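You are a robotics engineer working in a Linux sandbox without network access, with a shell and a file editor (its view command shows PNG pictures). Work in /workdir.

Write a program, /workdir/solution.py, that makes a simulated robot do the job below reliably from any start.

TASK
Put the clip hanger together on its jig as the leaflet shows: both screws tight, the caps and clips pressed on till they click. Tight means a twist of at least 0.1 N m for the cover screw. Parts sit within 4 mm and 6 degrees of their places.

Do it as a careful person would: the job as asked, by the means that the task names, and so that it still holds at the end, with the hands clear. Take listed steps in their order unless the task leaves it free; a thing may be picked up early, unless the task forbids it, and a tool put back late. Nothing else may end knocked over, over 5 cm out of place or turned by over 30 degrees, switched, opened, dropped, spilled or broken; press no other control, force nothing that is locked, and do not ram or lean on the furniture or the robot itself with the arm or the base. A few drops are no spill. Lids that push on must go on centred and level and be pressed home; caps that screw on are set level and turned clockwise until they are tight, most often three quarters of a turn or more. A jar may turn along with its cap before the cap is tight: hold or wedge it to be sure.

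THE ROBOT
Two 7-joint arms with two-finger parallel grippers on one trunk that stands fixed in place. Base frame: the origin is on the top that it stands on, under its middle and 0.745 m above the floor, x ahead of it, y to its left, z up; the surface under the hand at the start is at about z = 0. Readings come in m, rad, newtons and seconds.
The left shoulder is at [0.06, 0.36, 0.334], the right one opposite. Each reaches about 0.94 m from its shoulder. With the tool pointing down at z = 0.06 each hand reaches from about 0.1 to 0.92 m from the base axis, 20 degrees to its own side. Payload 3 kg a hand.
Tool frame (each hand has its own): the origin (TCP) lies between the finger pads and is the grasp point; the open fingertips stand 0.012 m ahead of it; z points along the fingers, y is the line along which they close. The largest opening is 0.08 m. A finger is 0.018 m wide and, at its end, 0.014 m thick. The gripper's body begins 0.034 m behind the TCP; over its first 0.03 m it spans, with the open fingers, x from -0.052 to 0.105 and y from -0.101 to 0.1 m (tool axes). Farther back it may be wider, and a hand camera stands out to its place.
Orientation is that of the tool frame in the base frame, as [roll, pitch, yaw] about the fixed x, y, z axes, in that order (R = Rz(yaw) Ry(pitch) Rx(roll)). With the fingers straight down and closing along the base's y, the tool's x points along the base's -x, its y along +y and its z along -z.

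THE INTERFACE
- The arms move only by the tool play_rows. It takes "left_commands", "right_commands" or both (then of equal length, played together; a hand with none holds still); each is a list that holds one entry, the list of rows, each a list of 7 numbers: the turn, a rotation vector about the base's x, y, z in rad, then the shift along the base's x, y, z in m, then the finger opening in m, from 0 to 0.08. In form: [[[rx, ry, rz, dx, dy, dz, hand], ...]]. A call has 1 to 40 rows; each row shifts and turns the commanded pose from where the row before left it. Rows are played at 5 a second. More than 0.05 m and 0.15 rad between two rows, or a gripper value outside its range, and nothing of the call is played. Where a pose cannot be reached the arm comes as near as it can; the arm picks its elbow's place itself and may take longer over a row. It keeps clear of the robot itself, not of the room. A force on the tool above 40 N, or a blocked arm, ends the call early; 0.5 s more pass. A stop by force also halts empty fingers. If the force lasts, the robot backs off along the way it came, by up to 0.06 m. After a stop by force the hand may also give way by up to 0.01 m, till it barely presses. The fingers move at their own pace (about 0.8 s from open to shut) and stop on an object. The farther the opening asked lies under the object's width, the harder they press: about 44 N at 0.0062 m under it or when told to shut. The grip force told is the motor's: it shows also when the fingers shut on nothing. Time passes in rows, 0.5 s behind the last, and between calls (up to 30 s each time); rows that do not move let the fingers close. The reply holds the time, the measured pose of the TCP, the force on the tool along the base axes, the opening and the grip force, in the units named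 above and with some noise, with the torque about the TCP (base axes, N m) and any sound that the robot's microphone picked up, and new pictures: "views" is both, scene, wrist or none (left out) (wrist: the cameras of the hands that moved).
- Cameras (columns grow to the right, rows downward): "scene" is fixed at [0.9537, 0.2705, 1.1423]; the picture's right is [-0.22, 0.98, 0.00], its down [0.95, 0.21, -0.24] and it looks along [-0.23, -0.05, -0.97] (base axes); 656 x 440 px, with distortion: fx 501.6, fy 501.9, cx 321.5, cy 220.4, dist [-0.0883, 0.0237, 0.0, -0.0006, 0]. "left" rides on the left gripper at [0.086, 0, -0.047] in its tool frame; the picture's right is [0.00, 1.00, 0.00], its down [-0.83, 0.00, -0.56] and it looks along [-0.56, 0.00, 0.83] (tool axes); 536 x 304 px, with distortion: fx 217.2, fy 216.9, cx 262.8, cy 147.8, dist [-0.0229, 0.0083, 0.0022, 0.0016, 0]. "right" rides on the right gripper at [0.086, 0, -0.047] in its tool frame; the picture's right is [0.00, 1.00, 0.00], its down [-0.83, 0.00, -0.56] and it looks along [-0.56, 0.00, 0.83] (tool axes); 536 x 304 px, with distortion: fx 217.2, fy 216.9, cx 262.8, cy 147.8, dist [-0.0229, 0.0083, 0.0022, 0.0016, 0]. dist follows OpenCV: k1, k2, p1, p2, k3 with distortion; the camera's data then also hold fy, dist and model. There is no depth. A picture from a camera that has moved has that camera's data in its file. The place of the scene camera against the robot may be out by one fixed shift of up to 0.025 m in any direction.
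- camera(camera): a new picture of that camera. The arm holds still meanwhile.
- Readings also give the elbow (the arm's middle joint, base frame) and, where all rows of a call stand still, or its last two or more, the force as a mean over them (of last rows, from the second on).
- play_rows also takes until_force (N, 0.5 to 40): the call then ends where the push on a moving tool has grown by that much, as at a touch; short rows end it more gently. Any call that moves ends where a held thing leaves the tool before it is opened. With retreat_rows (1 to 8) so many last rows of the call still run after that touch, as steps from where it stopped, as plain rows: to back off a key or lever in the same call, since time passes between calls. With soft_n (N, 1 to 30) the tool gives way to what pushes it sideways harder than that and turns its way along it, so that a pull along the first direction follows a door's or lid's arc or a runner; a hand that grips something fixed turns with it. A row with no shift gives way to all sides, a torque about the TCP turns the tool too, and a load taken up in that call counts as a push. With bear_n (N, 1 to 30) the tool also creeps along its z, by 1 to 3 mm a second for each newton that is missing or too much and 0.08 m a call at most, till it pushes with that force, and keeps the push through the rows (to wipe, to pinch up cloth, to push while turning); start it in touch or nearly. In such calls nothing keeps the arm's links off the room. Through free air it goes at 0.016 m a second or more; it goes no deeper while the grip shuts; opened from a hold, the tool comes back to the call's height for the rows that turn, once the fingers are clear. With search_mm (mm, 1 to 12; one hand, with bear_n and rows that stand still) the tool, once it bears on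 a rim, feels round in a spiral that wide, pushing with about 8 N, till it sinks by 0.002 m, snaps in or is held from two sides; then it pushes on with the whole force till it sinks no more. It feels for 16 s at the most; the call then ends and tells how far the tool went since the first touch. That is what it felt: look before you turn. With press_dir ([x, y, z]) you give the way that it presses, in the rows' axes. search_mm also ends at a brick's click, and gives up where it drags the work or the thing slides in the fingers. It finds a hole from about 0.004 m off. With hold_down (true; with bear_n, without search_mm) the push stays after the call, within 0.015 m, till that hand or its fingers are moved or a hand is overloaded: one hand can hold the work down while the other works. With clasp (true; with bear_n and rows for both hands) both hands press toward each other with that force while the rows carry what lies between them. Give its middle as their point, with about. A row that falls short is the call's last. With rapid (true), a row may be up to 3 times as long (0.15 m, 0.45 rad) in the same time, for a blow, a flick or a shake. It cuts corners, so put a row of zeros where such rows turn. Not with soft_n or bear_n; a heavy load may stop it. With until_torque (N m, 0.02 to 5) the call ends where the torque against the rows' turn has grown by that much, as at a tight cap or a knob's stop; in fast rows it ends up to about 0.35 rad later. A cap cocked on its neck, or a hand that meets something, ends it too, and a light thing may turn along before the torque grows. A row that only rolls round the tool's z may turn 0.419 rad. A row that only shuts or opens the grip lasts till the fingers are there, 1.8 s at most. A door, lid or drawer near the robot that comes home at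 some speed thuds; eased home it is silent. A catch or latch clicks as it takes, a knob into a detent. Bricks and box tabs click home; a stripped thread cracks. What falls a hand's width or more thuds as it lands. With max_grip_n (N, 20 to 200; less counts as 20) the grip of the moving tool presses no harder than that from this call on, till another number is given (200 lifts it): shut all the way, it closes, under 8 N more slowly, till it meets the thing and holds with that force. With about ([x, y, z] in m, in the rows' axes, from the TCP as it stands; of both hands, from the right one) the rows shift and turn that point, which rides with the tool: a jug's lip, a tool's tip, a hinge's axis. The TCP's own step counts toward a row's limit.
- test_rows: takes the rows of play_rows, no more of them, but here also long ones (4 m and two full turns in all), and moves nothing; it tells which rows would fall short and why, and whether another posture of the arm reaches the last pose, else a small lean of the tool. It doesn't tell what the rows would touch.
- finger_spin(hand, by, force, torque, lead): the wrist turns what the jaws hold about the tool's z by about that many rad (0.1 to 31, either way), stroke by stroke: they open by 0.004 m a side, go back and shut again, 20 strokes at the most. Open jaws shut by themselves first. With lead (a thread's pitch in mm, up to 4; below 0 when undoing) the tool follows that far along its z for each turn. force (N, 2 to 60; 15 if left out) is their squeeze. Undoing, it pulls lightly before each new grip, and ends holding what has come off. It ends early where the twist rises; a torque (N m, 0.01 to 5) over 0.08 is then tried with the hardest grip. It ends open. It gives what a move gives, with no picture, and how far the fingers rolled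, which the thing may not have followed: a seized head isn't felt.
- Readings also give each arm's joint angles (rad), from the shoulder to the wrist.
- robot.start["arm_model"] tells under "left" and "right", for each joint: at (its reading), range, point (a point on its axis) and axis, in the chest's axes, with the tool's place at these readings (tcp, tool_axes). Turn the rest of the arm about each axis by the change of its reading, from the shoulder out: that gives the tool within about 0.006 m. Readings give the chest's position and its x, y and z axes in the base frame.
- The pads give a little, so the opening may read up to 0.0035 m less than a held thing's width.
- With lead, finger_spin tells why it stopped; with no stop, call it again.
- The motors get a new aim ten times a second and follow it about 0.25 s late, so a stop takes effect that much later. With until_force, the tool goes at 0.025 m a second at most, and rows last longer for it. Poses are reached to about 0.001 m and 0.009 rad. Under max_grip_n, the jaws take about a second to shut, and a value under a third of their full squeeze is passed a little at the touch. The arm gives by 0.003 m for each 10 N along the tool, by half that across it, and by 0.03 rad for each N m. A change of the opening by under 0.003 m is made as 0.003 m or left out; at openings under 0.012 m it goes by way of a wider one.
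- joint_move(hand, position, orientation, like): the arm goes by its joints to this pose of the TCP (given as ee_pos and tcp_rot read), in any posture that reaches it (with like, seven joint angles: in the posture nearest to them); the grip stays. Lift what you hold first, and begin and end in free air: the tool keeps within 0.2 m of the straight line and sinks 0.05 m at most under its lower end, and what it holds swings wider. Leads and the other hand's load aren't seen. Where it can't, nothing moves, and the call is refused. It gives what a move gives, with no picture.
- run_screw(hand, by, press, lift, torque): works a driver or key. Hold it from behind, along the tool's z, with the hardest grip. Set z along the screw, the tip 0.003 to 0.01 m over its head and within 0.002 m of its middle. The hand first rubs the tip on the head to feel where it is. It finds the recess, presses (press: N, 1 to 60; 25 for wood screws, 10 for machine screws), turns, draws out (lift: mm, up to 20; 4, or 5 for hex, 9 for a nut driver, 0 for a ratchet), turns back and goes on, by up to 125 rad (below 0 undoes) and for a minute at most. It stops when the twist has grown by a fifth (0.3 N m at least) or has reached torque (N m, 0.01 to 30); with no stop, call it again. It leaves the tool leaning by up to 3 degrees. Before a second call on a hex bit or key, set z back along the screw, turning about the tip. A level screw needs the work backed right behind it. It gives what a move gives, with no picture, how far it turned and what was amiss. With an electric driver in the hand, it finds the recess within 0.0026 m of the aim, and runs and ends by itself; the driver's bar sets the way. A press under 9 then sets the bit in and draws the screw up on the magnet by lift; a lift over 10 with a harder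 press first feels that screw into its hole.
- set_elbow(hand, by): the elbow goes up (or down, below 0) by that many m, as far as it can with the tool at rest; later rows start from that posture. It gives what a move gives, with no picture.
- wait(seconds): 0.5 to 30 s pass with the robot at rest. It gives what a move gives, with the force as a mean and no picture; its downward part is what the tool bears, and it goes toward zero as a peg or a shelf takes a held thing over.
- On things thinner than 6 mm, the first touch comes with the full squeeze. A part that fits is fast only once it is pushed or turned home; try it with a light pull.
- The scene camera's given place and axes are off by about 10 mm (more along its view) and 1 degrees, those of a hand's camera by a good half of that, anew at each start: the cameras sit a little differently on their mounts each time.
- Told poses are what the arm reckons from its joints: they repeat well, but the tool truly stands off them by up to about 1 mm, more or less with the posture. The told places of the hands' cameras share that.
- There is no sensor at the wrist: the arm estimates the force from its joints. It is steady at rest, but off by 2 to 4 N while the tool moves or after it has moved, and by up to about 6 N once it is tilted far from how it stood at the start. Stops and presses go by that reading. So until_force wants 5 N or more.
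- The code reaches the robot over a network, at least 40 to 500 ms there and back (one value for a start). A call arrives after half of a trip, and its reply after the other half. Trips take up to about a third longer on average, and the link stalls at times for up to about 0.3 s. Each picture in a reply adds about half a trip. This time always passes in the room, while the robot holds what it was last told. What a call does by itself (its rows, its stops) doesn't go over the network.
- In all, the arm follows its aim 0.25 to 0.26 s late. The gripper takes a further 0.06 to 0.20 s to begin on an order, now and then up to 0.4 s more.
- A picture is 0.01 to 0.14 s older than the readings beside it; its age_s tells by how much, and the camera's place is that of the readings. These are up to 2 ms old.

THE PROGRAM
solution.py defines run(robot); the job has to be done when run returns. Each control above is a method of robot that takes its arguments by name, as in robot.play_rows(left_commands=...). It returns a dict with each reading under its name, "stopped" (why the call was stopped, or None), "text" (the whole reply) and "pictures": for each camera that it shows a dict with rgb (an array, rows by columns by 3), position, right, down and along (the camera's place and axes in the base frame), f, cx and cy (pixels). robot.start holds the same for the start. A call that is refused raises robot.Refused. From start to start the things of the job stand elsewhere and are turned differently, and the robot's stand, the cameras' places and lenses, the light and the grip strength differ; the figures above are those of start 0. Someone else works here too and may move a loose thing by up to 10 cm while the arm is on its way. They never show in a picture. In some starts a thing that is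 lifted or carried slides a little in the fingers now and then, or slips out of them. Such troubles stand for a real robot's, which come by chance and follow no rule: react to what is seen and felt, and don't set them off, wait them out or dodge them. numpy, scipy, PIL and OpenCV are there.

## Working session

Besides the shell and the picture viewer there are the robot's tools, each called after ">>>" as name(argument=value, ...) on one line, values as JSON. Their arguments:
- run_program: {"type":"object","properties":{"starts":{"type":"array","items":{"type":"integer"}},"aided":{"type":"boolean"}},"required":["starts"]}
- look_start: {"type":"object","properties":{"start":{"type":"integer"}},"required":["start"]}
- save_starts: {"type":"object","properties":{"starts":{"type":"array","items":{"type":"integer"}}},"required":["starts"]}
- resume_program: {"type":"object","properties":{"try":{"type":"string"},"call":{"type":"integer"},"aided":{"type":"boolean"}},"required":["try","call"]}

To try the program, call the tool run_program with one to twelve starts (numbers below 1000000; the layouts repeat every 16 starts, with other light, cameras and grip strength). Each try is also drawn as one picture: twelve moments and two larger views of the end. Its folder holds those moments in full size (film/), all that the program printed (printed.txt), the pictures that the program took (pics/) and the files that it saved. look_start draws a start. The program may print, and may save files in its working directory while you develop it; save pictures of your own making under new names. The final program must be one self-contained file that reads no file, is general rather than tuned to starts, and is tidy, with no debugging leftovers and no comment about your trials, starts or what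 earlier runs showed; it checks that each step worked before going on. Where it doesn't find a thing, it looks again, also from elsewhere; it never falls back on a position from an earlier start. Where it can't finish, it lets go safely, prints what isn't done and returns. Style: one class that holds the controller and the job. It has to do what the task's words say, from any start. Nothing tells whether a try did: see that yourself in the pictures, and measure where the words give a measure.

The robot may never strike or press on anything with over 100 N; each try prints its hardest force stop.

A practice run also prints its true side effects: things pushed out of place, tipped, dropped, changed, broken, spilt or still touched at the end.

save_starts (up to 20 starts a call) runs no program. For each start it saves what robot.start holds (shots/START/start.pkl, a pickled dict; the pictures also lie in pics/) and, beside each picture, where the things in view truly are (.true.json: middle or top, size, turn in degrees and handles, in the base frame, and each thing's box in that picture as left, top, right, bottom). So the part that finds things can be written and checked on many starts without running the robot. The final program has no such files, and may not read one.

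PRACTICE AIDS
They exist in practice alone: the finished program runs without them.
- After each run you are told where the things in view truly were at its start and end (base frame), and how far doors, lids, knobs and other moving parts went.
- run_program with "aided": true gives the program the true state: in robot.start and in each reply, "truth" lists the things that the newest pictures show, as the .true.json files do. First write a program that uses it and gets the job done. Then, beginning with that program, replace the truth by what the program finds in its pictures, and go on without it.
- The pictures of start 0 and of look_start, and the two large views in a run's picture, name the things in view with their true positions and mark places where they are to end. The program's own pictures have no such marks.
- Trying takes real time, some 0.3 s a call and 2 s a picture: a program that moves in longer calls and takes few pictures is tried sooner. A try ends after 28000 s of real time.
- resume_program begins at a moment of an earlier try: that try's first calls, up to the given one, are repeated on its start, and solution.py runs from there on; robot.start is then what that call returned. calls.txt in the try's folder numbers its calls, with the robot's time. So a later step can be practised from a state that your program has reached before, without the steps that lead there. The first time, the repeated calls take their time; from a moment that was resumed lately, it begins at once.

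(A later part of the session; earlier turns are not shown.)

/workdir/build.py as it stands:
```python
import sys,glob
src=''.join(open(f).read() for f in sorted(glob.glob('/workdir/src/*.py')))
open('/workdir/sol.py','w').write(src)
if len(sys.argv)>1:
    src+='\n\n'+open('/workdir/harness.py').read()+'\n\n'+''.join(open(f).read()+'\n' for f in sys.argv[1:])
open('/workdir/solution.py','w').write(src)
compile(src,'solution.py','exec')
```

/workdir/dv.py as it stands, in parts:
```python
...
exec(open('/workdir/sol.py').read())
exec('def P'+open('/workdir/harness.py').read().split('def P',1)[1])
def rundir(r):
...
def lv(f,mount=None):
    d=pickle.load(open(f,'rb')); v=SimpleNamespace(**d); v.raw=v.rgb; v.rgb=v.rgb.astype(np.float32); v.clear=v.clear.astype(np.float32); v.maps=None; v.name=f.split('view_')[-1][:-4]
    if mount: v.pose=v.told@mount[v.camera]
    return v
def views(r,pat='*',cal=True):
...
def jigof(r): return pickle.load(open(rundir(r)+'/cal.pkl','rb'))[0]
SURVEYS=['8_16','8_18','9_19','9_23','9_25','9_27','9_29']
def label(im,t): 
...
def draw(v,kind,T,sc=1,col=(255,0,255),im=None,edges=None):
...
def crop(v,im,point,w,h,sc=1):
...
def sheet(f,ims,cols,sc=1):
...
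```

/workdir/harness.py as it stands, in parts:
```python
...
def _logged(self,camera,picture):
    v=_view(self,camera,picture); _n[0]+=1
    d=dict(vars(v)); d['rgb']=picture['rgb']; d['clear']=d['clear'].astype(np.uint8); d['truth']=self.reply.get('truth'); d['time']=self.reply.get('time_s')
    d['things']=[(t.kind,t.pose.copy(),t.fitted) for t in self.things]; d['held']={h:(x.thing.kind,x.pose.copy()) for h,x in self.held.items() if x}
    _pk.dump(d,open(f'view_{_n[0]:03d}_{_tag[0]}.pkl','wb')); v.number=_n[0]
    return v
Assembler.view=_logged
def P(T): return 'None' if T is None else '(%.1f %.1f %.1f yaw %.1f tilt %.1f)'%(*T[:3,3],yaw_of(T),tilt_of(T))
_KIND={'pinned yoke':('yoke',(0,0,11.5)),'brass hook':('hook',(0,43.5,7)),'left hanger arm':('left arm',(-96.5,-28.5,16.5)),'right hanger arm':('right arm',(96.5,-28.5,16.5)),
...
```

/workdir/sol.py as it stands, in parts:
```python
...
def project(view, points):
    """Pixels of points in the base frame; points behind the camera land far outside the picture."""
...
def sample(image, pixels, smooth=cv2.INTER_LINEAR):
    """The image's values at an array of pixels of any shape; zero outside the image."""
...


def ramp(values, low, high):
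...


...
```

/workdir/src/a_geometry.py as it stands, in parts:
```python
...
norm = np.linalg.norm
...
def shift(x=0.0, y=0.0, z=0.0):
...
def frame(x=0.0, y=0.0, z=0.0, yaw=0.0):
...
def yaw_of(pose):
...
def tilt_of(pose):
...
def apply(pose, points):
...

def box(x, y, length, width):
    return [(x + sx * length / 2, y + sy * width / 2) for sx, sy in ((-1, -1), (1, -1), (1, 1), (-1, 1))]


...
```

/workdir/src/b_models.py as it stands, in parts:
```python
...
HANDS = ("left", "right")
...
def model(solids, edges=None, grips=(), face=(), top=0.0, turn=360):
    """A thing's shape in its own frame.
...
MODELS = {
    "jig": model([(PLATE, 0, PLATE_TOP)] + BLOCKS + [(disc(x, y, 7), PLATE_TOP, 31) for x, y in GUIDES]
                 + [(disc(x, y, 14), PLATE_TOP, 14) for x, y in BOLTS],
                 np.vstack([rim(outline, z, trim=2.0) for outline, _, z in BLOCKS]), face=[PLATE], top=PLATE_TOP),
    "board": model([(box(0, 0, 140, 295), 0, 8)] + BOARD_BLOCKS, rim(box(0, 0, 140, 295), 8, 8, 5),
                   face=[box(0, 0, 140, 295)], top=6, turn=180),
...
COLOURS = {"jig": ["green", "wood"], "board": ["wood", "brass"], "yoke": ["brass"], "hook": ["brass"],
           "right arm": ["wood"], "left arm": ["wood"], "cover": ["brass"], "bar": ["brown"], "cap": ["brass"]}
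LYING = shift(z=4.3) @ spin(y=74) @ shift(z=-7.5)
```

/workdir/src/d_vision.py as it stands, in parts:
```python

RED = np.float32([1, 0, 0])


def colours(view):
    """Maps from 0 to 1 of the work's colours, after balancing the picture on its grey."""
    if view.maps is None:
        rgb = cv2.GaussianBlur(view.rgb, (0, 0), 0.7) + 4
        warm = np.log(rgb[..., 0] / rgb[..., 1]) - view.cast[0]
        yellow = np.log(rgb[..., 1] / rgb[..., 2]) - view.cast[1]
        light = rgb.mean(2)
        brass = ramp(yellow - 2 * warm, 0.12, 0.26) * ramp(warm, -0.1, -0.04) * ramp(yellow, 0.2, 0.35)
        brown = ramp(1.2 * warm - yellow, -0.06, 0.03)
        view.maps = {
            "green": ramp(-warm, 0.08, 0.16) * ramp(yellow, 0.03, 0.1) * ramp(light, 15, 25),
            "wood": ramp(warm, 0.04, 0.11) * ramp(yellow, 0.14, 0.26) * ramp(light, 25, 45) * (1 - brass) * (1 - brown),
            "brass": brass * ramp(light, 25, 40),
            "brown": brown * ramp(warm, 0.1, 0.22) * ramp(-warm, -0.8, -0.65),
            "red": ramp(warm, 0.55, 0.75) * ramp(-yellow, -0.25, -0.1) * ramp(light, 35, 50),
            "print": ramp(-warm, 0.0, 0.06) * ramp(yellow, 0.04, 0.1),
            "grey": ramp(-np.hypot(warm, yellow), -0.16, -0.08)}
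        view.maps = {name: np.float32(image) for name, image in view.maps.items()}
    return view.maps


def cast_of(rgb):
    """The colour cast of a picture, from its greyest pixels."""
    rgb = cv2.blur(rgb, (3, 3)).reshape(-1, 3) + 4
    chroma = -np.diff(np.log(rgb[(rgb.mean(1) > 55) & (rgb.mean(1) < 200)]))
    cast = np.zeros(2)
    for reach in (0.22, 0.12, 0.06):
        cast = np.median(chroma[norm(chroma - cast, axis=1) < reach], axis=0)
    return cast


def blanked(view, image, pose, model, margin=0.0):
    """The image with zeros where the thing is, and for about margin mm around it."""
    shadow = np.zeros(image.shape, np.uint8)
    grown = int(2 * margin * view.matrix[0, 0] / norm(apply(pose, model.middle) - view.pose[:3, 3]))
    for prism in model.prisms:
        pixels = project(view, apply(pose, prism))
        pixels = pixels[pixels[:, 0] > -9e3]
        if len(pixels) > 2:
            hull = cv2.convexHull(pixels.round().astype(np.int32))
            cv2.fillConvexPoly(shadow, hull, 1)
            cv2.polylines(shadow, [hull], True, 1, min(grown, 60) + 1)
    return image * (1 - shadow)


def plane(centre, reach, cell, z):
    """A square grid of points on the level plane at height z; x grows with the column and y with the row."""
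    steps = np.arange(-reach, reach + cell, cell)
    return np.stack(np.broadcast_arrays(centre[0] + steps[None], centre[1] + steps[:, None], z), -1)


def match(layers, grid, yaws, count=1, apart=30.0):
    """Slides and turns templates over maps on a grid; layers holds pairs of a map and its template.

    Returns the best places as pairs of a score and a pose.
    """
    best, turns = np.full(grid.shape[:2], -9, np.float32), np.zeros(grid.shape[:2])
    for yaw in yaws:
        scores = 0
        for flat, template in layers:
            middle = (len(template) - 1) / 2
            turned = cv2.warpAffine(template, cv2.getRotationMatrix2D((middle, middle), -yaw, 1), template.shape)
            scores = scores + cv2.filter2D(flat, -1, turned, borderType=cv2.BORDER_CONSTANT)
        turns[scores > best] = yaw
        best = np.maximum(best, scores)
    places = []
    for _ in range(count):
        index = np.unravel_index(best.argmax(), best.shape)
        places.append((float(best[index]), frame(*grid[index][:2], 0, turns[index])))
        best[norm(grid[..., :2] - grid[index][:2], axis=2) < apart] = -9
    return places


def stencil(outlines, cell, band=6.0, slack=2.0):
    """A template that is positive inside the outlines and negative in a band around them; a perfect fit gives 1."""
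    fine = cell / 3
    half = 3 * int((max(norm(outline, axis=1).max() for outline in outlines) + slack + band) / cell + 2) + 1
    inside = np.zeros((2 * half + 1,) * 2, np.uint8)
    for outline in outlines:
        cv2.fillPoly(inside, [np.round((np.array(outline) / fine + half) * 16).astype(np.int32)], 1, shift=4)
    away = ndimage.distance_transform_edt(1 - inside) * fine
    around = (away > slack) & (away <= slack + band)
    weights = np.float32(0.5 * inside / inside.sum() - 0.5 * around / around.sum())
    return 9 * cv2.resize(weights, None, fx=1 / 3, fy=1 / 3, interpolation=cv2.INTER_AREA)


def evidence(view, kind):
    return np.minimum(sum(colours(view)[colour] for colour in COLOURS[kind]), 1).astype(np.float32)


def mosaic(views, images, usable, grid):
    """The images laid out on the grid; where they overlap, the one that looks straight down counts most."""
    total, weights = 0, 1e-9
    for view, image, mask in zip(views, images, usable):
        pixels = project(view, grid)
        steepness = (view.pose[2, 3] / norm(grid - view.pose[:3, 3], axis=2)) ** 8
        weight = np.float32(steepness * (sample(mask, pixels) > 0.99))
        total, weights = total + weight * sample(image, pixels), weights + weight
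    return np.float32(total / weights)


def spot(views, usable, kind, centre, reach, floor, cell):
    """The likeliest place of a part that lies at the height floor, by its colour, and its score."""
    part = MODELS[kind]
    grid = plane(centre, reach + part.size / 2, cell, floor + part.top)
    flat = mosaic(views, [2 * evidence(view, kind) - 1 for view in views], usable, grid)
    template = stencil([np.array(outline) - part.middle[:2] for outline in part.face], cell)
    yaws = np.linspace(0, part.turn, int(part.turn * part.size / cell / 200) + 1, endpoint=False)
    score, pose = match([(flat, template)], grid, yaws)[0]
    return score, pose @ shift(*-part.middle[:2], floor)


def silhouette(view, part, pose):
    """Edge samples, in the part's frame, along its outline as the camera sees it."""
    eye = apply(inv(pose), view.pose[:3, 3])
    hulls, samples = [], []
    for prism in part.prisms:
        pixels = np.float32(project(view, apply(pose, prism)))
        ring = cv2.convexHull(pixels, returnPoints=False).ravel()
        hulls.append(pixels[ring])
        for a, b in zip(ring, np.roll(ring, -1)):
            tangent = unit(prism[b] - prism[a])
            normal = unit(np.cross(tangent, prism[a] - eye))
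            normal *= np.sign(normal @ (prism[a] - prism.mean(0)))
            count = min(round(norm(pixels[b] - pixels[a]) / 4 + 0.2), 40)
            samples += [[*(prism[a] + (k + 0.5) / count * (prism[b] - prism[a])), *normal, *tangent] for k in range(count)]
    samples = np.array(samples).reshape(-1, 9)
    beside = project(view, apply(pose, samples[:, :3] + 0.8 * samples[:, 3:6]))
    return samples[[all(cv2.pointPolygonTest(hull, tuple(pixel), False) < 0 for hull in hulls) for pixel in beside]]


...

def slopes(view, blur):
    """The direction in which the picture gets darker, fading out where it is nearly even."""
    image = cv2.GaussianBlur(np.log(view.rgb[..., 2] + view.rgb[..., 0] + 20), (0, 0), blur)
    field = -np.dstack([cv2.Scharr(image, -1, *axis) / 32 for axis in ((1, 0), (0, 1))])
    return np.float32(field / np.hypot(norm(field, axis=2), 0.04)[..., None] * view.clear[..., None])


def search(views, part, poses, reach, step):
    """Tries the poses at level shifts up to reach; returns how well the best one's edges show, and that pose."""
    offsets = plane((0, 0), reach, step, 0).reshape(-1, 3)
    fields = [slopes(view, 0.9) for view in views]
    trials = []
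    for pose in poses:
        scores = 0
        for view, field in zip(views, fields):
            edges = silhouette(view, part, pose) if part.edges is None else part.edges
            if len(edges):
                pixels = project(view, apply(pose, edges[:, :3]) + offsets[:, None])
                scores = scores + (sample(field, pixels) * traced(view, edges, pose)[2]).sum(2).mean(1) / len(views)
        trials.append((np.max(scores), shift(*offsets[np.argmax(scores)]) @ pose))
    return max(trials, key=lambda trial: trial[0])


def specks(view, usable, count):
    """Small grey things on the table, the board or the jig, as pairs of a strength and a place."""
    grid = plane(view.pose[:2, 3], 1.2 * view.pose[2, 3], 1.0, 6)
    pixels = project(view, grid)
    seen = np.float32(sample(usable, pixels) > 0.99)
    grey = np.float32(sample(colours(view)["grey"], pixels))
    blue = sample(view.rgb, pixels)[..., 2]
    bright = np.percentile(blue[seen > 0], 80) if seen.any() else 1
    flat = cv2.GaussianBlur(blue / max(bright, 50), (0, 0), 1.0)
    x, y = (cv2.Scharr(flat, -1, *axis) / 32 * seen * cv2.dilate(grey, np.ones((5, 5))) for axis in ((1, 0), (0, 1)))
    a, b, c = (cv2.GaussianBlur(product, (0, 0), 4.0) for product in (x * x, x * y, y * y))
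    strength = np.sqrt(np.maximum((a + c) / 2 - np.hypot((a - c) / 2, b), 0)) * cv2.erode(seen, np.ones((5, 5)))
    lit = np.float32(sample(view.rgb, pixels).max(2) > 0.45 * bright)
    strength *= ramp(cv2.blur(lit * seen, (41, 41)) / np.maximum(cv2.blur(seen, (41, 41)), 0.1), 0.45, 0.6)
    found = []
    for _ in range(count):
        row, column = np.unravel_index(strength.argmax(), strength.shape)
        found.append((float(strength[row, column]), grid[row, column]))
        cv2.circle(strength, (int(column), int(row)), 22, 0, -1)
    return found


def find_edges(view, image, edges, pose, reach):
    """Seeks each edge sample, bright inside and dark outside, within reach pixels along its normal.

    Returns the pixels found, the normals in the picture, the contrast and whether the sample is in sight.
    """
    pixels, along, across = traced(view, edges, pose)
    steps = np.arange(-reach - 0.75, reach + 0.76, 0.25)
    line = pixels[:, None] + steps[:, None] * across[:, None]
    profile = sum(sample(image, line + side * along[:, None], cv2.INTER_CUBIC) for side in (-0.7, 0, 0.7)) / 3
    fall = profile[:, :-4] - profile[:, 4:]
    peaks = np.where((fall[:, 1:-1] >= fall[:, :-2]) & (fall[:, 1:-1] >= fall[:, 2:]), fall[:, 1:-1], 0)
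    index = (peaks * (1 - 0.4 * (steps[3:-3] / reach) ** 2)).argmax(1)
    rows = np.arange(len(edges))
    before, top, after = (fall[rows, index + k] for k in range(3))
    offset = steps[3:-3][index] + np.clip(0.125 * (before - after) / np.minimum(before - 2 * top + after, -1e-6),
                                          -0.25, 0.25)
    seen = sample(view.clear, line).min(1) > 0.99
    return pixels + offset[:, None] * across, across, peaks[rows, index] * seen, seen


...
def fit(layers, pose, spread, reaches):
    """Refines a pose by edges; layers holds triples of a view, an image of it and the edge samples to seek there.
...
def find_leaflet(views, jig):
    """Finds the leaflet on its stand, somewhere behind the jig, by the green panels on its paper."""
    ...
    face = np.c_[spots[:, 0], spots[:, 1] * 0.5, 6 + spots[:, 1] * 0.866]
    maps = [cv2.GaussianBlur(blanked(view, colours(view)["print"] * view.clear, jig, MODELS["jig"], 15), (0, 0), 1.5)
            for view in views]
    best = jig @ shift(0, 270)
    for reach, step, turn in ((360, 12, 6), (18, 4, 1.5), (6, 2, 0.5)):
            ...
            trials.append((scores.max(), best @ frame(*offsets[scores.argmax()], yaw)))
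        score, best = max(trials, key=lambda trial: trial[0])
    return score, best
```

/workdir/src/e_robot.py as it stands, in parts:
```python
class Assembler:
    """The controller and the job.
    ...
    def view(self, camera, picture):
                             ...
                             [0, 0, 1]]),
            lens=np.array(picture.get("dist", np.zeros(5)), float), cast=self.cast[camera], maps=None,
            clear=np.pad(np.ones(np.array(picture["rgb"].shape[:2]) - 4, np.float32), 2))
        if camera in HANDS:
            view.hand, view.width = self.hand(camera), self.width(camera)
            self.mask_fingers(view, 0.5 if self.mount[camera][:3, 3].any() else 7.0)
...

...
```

View /workdir/v/a.png

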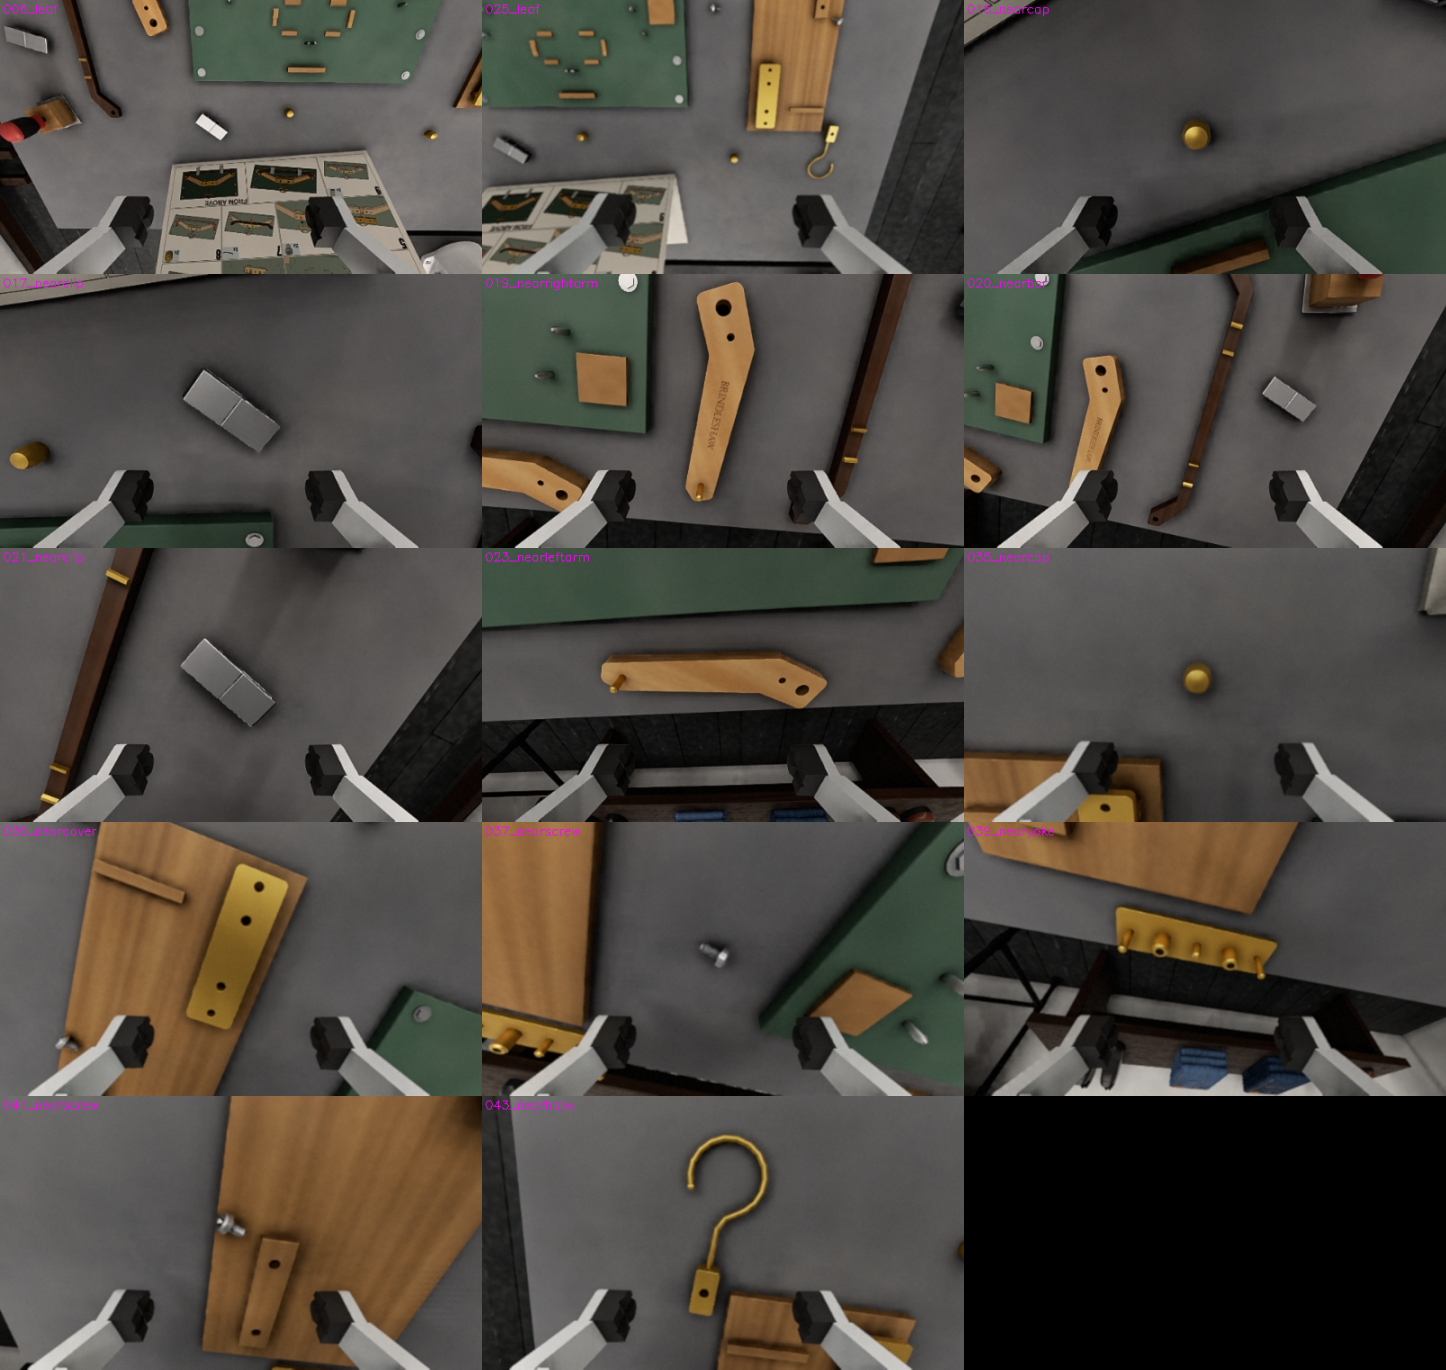

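```bash
cd /workdir && python3 - <<'E'
import re
s=open('src/d_vision.py').read()
a=s.index('def colours(view):'); b=s.index('def cast_of(rgb):')
s=s[:a]+'''def colours(rgb, cast):
    """Maps from 0 to 1 of the work's colours in a picture with this colour cast."""
    rgb = cv2.GaussianBlur(rgb, (0, 0), 0.7) + 4
    warm = np.log(rgb[..., 0] / rgb[..., 1]) - cast[0]
    yellow = np.log(rgb[..., 1] / rgb[..., 2]) - cast[1]
    light = rgb.mean(2)
    brass = ramp(yellow - 2 * warm, 0.12, 0.26) * ramp(warm, -0.1, -0.04) * ramp(yellow, 0.2, 0.35)
    brown = ramp(1.2 * warm - yellow, -0.06, 0.03)
    maps = {"green": ramp(-warm, 0.08, 0.16) * ramp(yellow, 0.03, 0.1) * ramp(light, 15, 25),
            "wood": ramp(warm, 0.04, 0.11) * ramp(yellow, 0.14, 0.26) * ramp(light, 25, 45) * (1 - brass) * (1 - brown),
            "brass": brass * ramp(light, 25, 40),
            "brown": brown * ramp(warm, 0.1, 0.22) * ramp(-warm, -0.8, -0.65),
            "red": ramp(warm, 0.55, 0.75) * ramp(-yellow, -0.25, -0.1) * ramp(light, 35, 50),
            "print": ramp(-warm, 0.0, 0.06) * ramp(yellow, 0.04, 0.1),
            "grey": ramp(-np.hypot(warm, yellow), -0.16, -0.08)}
    return {name: np.float32(image) for name, image in maps.items()}


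'''+s[b:]
a=s.index('def blanked('); b=s.index('def plane(')
s=s[:a]+'''def masked(view, things, margin):
    """The view without the pixels that show these things, or lie within about margin mm of them."""
    clear = view.clear.copy()
    for thing in things:
        distance = norm(apply(thing.pose, thing.model.middle) - view.pose[:3, 3])
        grown = min(int(2 * margin * view.matrix[0, 0] / distance), 60)
        for prism in thing.model.prisms:
            pixels = project(view, apply(thing.pose, prism))
            pixels = pixels[pixels[:, 0] > -9e3]
            if len(pixels) > 2:
                hull = cv2.convexHull(pixels.round().astype(np.int32))
                cv2.fillConvexPoly(clear, hull, 0)
                cv2.polylines(clear, [hull], True, 0, grown + 1)
    return SimpleNamespace(**{**vars(view), "clear": clear})


'''+s[b:]
a=s.index('def match('); b=s.index('def stencil(')
s=s[:a]+'''def match(flat, template, grid, yaws):
    """Slides and turns a template over a map on a grid; returns the best score and its pose."""
    middle = (len(template) - 1) / 2
    trials = []
    for yaw in yaws:
        turned = cv2.warpAffine(template, cv2.getRotationMatrix2D((middle, middle), -yaw, 1), template.shape)
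        _, score, _, (column, row) = cv2.minMaxLoc(cv2.filter2D(flat, -1, turned, borderType=cv2.BORDER_CONSTANT))
        trials.append((score, frame(*grid[row, column, :2], 0, yaw)))
    return best_of(trials)


'''+s[b:]
a=s.index('def evidence('); b=s.index('def silhouette(')
s=s[:a]+'''def evidence(view, kind):
    return np.minimum(sum(view.maps[colour] for colour in COLOURS[kind]), 1)


def mosaic(views, images, grid):
    """The images laid out on the grid; where they overlap, the one that looks straight down counts most."""
    total, weights = 0, 1e-9
    for view, image in zip(views, images):
        pixels = project(view, grid)
        steepness = (view.pose[2, 3] / norm(grid - view.pose[:3, 3], axis=2)) ** 8
        weight = np.float32(steepness * (sample(view.clear, pixels) > 0.99))
        total, weights = total + weight * sample(image, pixels), weights + weight
    return np.float32(total / weights)


def gradient(image):
    return np.dstack([cv2.Scharr(np.float32(image), -1, *axis) / 32 for axis in ((1, 0), (0, 1))])


def slopes(rgb, clear):
    """The direction in which a picture gets darker, fading out where it is nearly even."""
    field = -gradient(cv2.GaussianBlur(np.log(rgb[..., 2] + rgb[..., 0] + 20), (0, 0), 0.9))
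    return np.float32(field / np.hypot(norm(field, axis=2), 0.04)[..., None] * clear[..., None])


def spot_colour(views, kind, centre, reach, floor, cell):
    """The likeliest pose of a part that lies at the height floor, by its colour, after its score."""
    part = MODELS[kind]
    grid = plane(centre, reach + part.size / 2, cell, floor + part.top)
    flat = mosaic(views, [2 * evidence(view, kind) - 1 for view in views], grid)
    template = stencil([np.array(outline) - part.middle[:2] for outline in part.face], cell)
    yaws = np.linspace(0, part.turn, int(part.turn * part.size / cell / 200) + 1, endpoint=False)
    score, pose = match(flat, template, grid, yaws)
    return score, pose @ shift(*-part.middle[:2], floor)


def spot_clip(view, centre, reach, floor):
    """The likeliest pose of a clip, by how much darker it gets all round its grey top, after its score."""
    part, cell = MODELS["clip"], 1.25
    grid = plane(centre, reach + part.size / 2, cell, floor + part.top)
    pixels = project(view, grid)
    grey = cv2.dilate(sample(view.maps["grey"], pixels), np.ones((3, 3)))
    seen = cv2.erode(np.float32(sample(view.clear, pixels) > 0.99), np.ones((5, 5)))
    field = slopes(np.abs(sample(view.rgb, pixels)), seen * grey)
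    outflow = gradient(field[..., 0])[..., 0] + gradient(field[..., 1])[..., 1]
    outline = np.array(part.face[0]) - part.middle[:2]
    inside = np.maximum(stencil([outline], cell), 0)
    template = inside / inside.max() * cell / cv2.arcLength(np.float32(outline), True)
    score, pose = match(outflow, template, grid, range(0, 180, 5))
    return score, pose @ shift(*-part.middle[:2], floor)


def spot_screw(view, centre, reach, floor):
    """The likeliest place of a screw, as a small grey speck on a bright ground, after its score."""
    grid = plane(centre, reach + 20, 1.0, floor + 6)
    pixels = project(view, grid)
    seen = np.float32(sample(view.clear, pixels) > 0.99)
    rgb, grey = sample(view.rgb, pixels), cv2.dilate(sample(view.maps["grey"], pixels), np.ones((5, 5)))
    bright = max(np.percentile(view.rgb[..., 2], 75), 50)
    field = gradient(cv2.GaussianBlur(rgb[..., 2] / bright, (0, 0), 1.0))
    x, y = np.moveaxis(field, 2, 0) * cv2.erode(seen, np.ones((7, 7))) * grey
    a, b, c = (cv2.GaussianBlur(product, (0, 0), 4.0) for product in (x * x, x * y, y * y))
    strength = np.sqrt(np.maximum((a + c) / 2 - np.hypot((a - c) / 2, b), 0))
    lit = cv2.blur((rgb.max(2) > 0.45 * bright) * seen, (41, 41)) / np.maximum(cv2.blur(seen, (41, 41)), 0.1)
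    _, score, _, (column, row) = cv2.minMaxLoc(strength * ramp(lit, 0.45, 0.6))
    return 10 * score, shift(*grid[row, column, :2], floor) @ LYING


'''+s[b:]
a=s.index('def slopes(view, blur)'); b=s.index('def search(')
s=s[:a]+s[b:]
s=s.replace('slopes(view, 0.9)','slopes(view.rgb, view.clear)').replace('return max(trials, key=lambda trial: trial[0])','return best_of(trials)').replace('score, best = max(trials, key=lambda trial: trial[0])','score, best = best_of(trials)')
a=s.index('def specks('); b=s.index('def find_edges(')
s=s[:a]+s[b:]
s=s.replace('''    maps = [cv2.GaussianBlur(blanked(view, colours(view)["print"] * view.clear, jig, MODELS["jig"], 15), (0, 0), 1.5)
            for view in views]
    best = jig @ shift(0, 270)''','''    maps = [cv2.GaussianBlur(view.maps["print"] * view.clear, (0, 0), 1.5) for view in views]
    best = jig @ shift(0, 270)''')
open('src/d_vision.py','w').write(s)
s=open('src/a_geometry.py').read()
s=s.replace('''def box(x, y''','''def best_of(trials):
    """Of tuples that begin with a score, the one with the highest."""
    return max(trials, key=lambda trial: trial[0])


def box(x, y''')
open('src/a_geometry.py','w').write(s)
s=open('src/e_robot.py').read()
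s=s.replace('''lens=np.array(picture.get("dist", np.zeros(5)), float), cast=self.cast[camera], maps=None,
''','''lens=np.array(picture.get("dist", np.zeros(5)), float), cast=self.cast[camera],
''').replace('''        if camera in HANDS:
            view.hand''','''        view.maps = colours(view.rgb, view.cast)
        if camera in HANDS:
            view.hand''')
open('src/e_robot.py','w').write(s)
s=open('dv.py').read().replace('v.maps=None','v.maps=colours(v.rgb,v.cast)')
s=s.replace("SURVEYS=","TH=Assembler.thing\nSURVEYS=")
open('dv.py','w').write(s)
s=open('harness.py').read().replace("d['rgb']=picture['rgb'];","d['rgb']=picture['rgb']; d['maps']=None;")
open('harness.py','w').write(s)
E
python3 build.py
cat > t3.py <<'E'
exec(open('dv.py').read())
for r in SURVEYS:
    S=seen(r); J=jigof(r); t0=time.time()
    V=views(r,'*low')
    for kind,f in(('clip',spot_clip),('screw',spot_screw)):
        known=[TH(k,T) for k,T,p,t in S if k not in('screw','board',kind)]+[TH('base',shift(60,y)) for y in(-360,360)]+[TH('jig',J)]
        out=[]
        for i in range(4):
            s,T=best_of([f(masked(v,known,4),v.pose[:2,3],330,0) for v in V])
            c=apply(T,MODELS[kind].middle); d=min(norm(c[:2]-p[:2]) for k,_,p,t in S if k==kind)
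            out.append((round(s,2),round(d),'' if d<12 else c[:2].round().astype(int).tolist())); known.append(TH(kind,T))
        print(r,kind,out,round(time.time()-t0))
E
python3 t3.py
```

```text
8_16 clip [(0.94, 0, ''), (0.89, 2, ''), (0.54, 423, [849, 139]), (0.53, 258, [738, 872])] 12
8_16 screw [(1.25, 3, ''), (1.16, 1, ''), (0.43, 18, [704, -284]), (0.24, 166, [565, -29])] 15
8_18 clip [(0.93, 2, ''), (0.92, 3, ''), (0.51, 234, [559, 869]), (0.51, 219, [807, 870])] 13
8_18 screw [(1.03, 6, ''), (0.97, 1, ''), (0.27, 83, [523, -135]), (0.25, 165, [520, -275])] 15
9_19 clip [(0.96, 2, ''), (0.94, 0, ''), (0.55, 269, [848, 525]), (0.54, 254, [844, 607])] 12
9_19 screw [(1.3, 4, ''), (1.24, 5, ''), (0.37, 170, [789, -184]), (0.31, 459, [564, 367])] 14
9_23 clip [(0.91, 2, ''), (0.91, 1, ''), (0.51, 530, [849, -25]), (0.51, 564, [1041, 117])] 12
9_23 screw [(1.23, 2, ''), (0.75, 6, ''), (0.22, 350, [703, -474]), (0.19, 352, [865, 354])] 14
9_25 clip [(0.93, 5, ''), (0.92, 1, ''), (0.56, 324, [189, 718]), (0.51, 484, [428, -197])] 13
9_25 screw [(1.47, 4, ''), (1.46, 17, [369, -445]), (1.25, 2, ''), (0.41, 518, [67, -11])] 15
9_27 clip [(0.91, 1, ''), (0.89, 2, ''), (0.5, 764, [854, -494]), (0.49, 273, [731, 865])] 13
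9_27 screw [(0.94, 2, ''), (0.82, 6, ''), (0.3, 469, [564, 369]), (0.27, 418, [867, -90])] 15
9_29 clip [(0.91, 1, ''), (0.88, 3, ''), (0.52, 548, [1031, 97]), (0.5, 308, [849, 279])] 13
9_29 screw [(1.05, 6, ''), (1.01, 7, ''), (0.32, 341, [563, 367]), (0.25, 13, [856, -214])] 15
```

```bash
cd /workdir && cat >> src/d_vision.py <<'E'


def spot(views, kind, centre, reach, floor):
    """The likeliest pose of a part within reach of the centre, after its score."""
    if kind in COLOURS:
        cell = np.clip(reach / 200, 1.0, 3.0) if MODELS[kind].size < 200 else 2.0 + (reach > 200)
        return spot_colour(views, kind, centre, reach, floor, cell)
    finder = spot_clip if kind == "clip" else spot_screw
    return best_of([finder(view, *((centre, reach) if reach < 330 else (view.pose[:2, 3], 330)), floor)
                    for view in views])


def refine(views, kind, pose, spread):
    """A part's exact pose from a rough one, and the share of its edges that agree with it."""
    part = MODELS[kind]
    share = 0
    if kind in COLOURS:
        images = [100 * cv2.GaussianBlur(evidence(view, kind), (0, 0), 0.8) for view in views]
        for reaches in ((9, 6), (4, 2)):
            pose, share = fit([(view, image, silhouette(view, part, pose)) for view, image in zip(views, images)],
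                              pose, spread, reaches)
    if part.edges is not None:
        pose, share = fit([(view, view.rgb @ TINTS.get(kind, RED), part.edges) for view in views], pose, spread,
                          (4, 2.5, 1.5))
    return pose, share
E
python3 - <<'E'
s=open('/workdir/src/d_vision.py').read()
s=s.replace('RED = np.float32([1, 0, 0])\n','RED = np.float32([1, 0, 0])\nTINTS = {"bar": np.float32([2, -2, 0])}\n')
open('/workdir/src/d_vision.py','w').write(s)
E
python3 build.py
cat > t4.py <<'E'
exec(open('dv.py').read())
ims=[]
for kind in sys.argv[1:]:
  for r in SURVEYS:
    S=seen(r); J=jigof(r)
    for v in views(r,'*near'+kind.replace(' ','')):
        t0=time.time()
        k,T,p,t=min((x for x in S if x[0]==kind),key=lambda x:norm(project(v,x[2][None])[0]-[265,150]))
        known=[TH(kk,TT) for kk,TT,pp,_ in S if kk not in('screw','board') and TT is not T]+[TH('jig',J)]
        if 'arm' in kind: known+=[TH(kk,TT) for kk,TT,pp,_ in S if kk=='board']
        m=masked(v,known,2); floor=round(T[2,3]) if kind!='hook' else 8*(p[2]>14)
        s,A=spot([m],kind,p[:2],110,floor)
        B,sh=refine([m],kind,A,(5,5,4,5 if kind=='hook' else 1,1,5))
        mid=MODELS[kind].middle; e=apply(B,mid)-p; turn=MODELS[kind].turn if kind!='clip' else 180
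        print(r,kind,'score %.2f share %.2f'%(s,sh),'err',e.round(1),'yaw %.1f'%((yaw_of(B)-yaw_of(T)+turn/2)%turn-turn/2),'tilt %.1f/%s'%(tilt_of(B),t['tilt']),'%.1fs'%(time.time()-t0))
        ims.append(label(crop(v,draw(v,kind,B,2),p,400,400,2),r))
sheet('v/a.png',ims[:28],7,0.6)
E
python3 t4.py yoke hook cover "left arm" "right arm" bar cap clip
```

```text
8_16 yoke score 0.93 share 0.93 err [-0.5 -0.3 -0.2] yaw 0.3 tilt 1.1/0 0.5s
8_18 yoke score 0.96 share 0.99 err [ 0.3  0.1 -0.3] yaw -0.0 tilt 0.1/0 0.5s
9_19 yoke score 0.95 share 0.99 err [ 0.5 -0.1 -0.6] yaw 0.2 tilt 0.5/0 0.5s
9_23 yoke score 0.94 share 0.99 err [ 0.8 -0.4 -0.3] yaw -0.1 tilt 0.2/0 0.5s
9_25 yoke score 0.95 share 0.99 err [-0.2  0.6 -0.3] yaw -0.0 tilt 0.1/0 0.5s
9_27 yoke score 0.88 share 0.97 err [-0.5 -0.5  0.3] yaw 0.7 tilt 17.0/17 0.5s
9_29 yoke score 0.94 share 0.93 err [-0.3 -1.5 -0. ] yaw -0.7 tilt 0.7/0 0.5s
8_16 hook score 0.85 share 1.00 err [ 0.8 -0.1  3.4] yaw 0.1 tilt 1.0/3 1.1s
8_18 hook score 0.81 share 1.00 err [ 1.7 -0.   0.5] yaw -0.0 tilt 4.5/4 1.1s
9_19 hook score 0.80 share 1.00 err [1.3 0.6 1. ] yaw -1.6 tilt 4.2/7 1.1s
9_23 hook score 0.87 share 0.98 err [-0.8  0.3  5.3] yaw -1.2 tilt 1.8/3 1.1s
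9_25 hook score 0.79 share 1.00 err [-1.1 -1.1  1.5] yaw 0.9 tilt 5.7/3 1.1s
9_27 hook score 0.83 share 1.00 err [ 1.4 -0.6  2.6] yaw -1.3 tilt 6.6/3 1.1s
9_29 hook score 0.84 share 1.00 err [ 1.2 -0.1  2.6] yaw -1.3 tilt 0.9/3 1.1s
8_16 cover score 0.97 share 1.00 err [ 0.3 -0.1 -0.4] yaw 0.1 tilt 0.5/0 0.5s
8_18 cover score 0.97 share 1.00 err [ 0.4  0.2 -0.6] yaw 0.0 tilt 0.2/0 0.4s
9_19 cover score 0.97 share 1.00 err [ 0.  -0.2 -0.3] yaw 0.2 tilt 0.2/0 0.4s
9_23 cover score 0.97 share 1.00 err [ 0.3  0.4 -0.4] yaw -0.6 tilt 0.3/0 0.4s
9_25 cover score 0.97 share 0.99 err [ 0.2  0.4 -0.2] yaw -0.1 tilt 0.8/0 0.5s
9_27 cover score 0.97 share 1.00 err [ 0.5 -0.4 -0.3] yaw -0.8 tilt 0.2/0 0.4s
9_29 cover score 0.98 share 1.00 err [ 0.8 -0.9 -0.2] yaw -0.7 tilt 0.1/0 0.4s
8_16 left arm score 0.64 share 0.99 err [ 0.9 -0.   0.3] yaw -0.4 tilt 0.6/0 0.5s
8_18 left arm score 0.79 share 1.00 err [ 0.3 -0.5  1.2] yaw -0.2 tilt 1.2/0 0.4s
9_19 left arm score 0.90 share 1.00 err [0.2 0.5 0.8] yaw -0.6 tilt 0.4/0 0.5s
9_23 left arm score 0.87 share 0.97 err [0.9 0.2 2.7] yaw 0.1 tilt 3.1/0 0.5s
9_25 left arm score 0.87 share 0.97 err [0.5 0.  1.5] yaw 0.4 tilt 0.6/0 0.5s
9_27 left arm score 0.53 share 0.27 err [13.7 -2.1 -1.9] yaw -172.8 tilt 10.4/0 0.5s
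9_29 left arm score 0.89 share 0.97 err [ 1.  -1.8  2.8] yaw -0.9 tilt 1.7/0 0.4s
8_16 right arm score 0.89 share 1.00 err [ 0.9  0.1 -0.8] yaw 0.3 tilt 0.6/0 0.4s
8_18 right arm score 0.88 share 0.98 err [-1.6 -0.4  0.4] yaw 0.3 tilt 3.5/0 0.5s
9_19 right arm score 0.64 share 0.98 err [-0.6  1.3 -0.5] yaw 0.0 tilt 0.1/0 0.4s
9_23 right arm score 0.87 share 1.00 err [-0.7  0.6 -0.5] yaw -0.0 tilt 0.3/0 0.5s
9_25 right arm score 0.86 share 0.99 err [0.8 0.6 0.3] yaw 1.0 tilt 0.7/0 0.5s
9_27 right arm score 0.91 share 0.99 err [-0.6  1.  -0.2] yaw -0.5 tilt 0.4/0 0.5s
9_29 right arm score 0.79 share 0.96 err [ 0.8  0.8 -1.1] yaw -1.4 tilt 0.2/0 0.4s
8_16 bar score 0.73 share 0.99 err [ 0.9  0.6 -0.7] yaw -0.3 tilt 0.3/0 1.3s
8_18 bar score 0.70 share 0.98 err [ 0.6  0.3 -0.4] yaw -0.2 tilt 2.5/0 1.3s
9_19 bar score 0.79 share 0.78 err [ 0.  -2.2 -1.4] yaw 0.6 tilt 2.5/0 1.3s
9_23 bar score 0.68 share 0.95 err [-0.5 -0.2 -0.4] yaw -0.1 tilt 0.8/0 1.3s
9_25 bar score 0.65 share 0.94 err [2.9 0.8 0.9] yaw 1.5 tilt 1.4/0 1.3s
9_27 bar score 0.73 share 0.98 err [-2.3  0.3 -0.9] yaw -0.0 tilt 0.7/0 1.3s
9_29 bar score 0.72 share 0.93 err [-0.3  0.7 -2. ] yaw -0.6 tilt 4.4/0 1.3s
8_16 cap score 0.90 share 1.00 err [  3.4  -0.6 -12.3] yaw 0.2 tilt 0.8/0 0.0s
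8_16 cap score 0.90 share 1.00 err [  3.3  -0.7 -13.8] yaw 0.5 tilt 0.8/0 0.0s
8_18 cap score 0.89 share 1.00 err [  3.3  -0.3 -15.8] yaw -0.3 tilt 0.7/0 0.0s
8_18 cap score 0.91 share 0.88 err [  4.8   3.  -15.9] yaw -0.3 tilt 0.2/0 0.0s
9_19 cap score 0.91 share 1.00 err [  4.    1.8 -15.7] yaw 0.3 tilt 0.5/0 0.0s
9_19 cap score 0.81 share 0.94 err [ 7.7  2.6 -8.2] yaw 0.3 tilt 0.1/0 0.0s
9_23 cap score 0.92 share 1.00 err [ 0.3 -1.9 -8.8] yaw -0.2 tilt 1.8/0 0.0s
9_23 cap score 0.87 share 1.00 err [  1.9  -1.2 -13.7] yaw 0.1 tilt 1.0/0 0.0s
9_25 cap score 0.90 share 0.97 err [ 3.1 -0.6 -8.9] yaw 0.4 tilt 0.3/0 0.0s
9_25 cap score 0.95 share 0.92 err [ 3.7  2.1 -8.2] yaw 0.2 tilt 0.2/0 0.0s
9_27 cap score 0.93 share 0.96 err [  2.8  -0.6 -12.6] yaw -0.3 tilt 0.4/0 0.0s
9_27 cap score 0.91 share 0.92 err [  4.   3. -15.] yaw -0.3 tilt 0.2/0 0.0s
9_29 cap score 0.40 share 0.88 err [-0.1  0.5 -2. ] yaw 0.0 tilt 0.0/0 0.0s
9_29 cap score 0.87 share 1.00 err [  4.4   0.1 -16.9] yaw 0.1 tilt 0.6/0 0.0s
8_16 clip score 0.86 share 1.00 err [ 1.4  1.2 -0.1] yaw 0.5 tilt 2.7/0 0.1s
8_16 clip score 0.83 share 1.00 err [ 0.1 -0.  -0.3] yaw -0.0 tilt 0.4/0 0.1s
8_18 clip score 0.86 share 0.98 err [-2.1 -1.1  3.3] yaw 2.3 tilt 6.3/0 0.1s
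8_18 clip score 0.85 share 1.00 err [-1.5 -1.7  0.6] yaw 0.4 tilt 0.5/0 0.1s
9_19 clip score 0.85 share 1.00 err [-0.6 -0.   0.9] yaw -0.0 tilt 1.8/0 0.1s
9_19 clip score 0.82 share 1.00 err [0.1 1.8 0.2] yaw -0.1 tilt 0.3/0 0.1s
9_23 clip score 0.81 share 0.98 err [ 0.6  0.5 -1. ] yaw 0.9 tilt 2.9/0 0.1s
9_23 clip score 0.78 share 1.00 err [-1.2  0.1 -0.1] yaw 0.1 tilt 1.7/0 0.1s
9_25 clip score 0.94 share 1.00 err [ 1.6 -1.1  0.1] yaw 0.0 tilt 0.8/0 0.1s
9_25 clip score 0.87 share 1.00 err [ 0.6 -0.2  0.4] yaw 0.5 tilt 0.5/0 0.1s
9_27 clip score 0.91 share 1.00 err [-0.7  1.8 -0.1] yaw -0.1 tilt 0.4/0 0.1s
9_27 clip score 0.86 share 0.98 err [-1.5  1.3 -0.3] yaw -0.2 tilt 0.3/0 0.1s
9_29 clip score 0.82 share 1.00 err [ 0.3  1.4 -0.5] yaw -1.0 tilt 0.3/0 0.1s
9_29 clip score 0.81 share 1.00 err [-0.4  1.9 -0.6] yaw -0.4 tilt 1.8/0 0.1s
```

```bash
cd /workdir && cat > t5.py <<'E'
exec(open('dv.py').read())
ims=[]
for r,p,k in(('9_27','*nearleftarm','left arm'),('8_16','*nearleftarm','left arm'),('9_19','*nearrightarm','right arm'),('9_19','*nearbar','bar'),('9_29','*nearcap','cap')):
    v=views(r,p)[0]; ims+=[label(v.raw.copy(),r),np.dstack([255*evidence(v,k)]*3)]
sheet('v/a.png',ims,4,0.75)
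E
python3 t5.py
```

```text
(no output)
```

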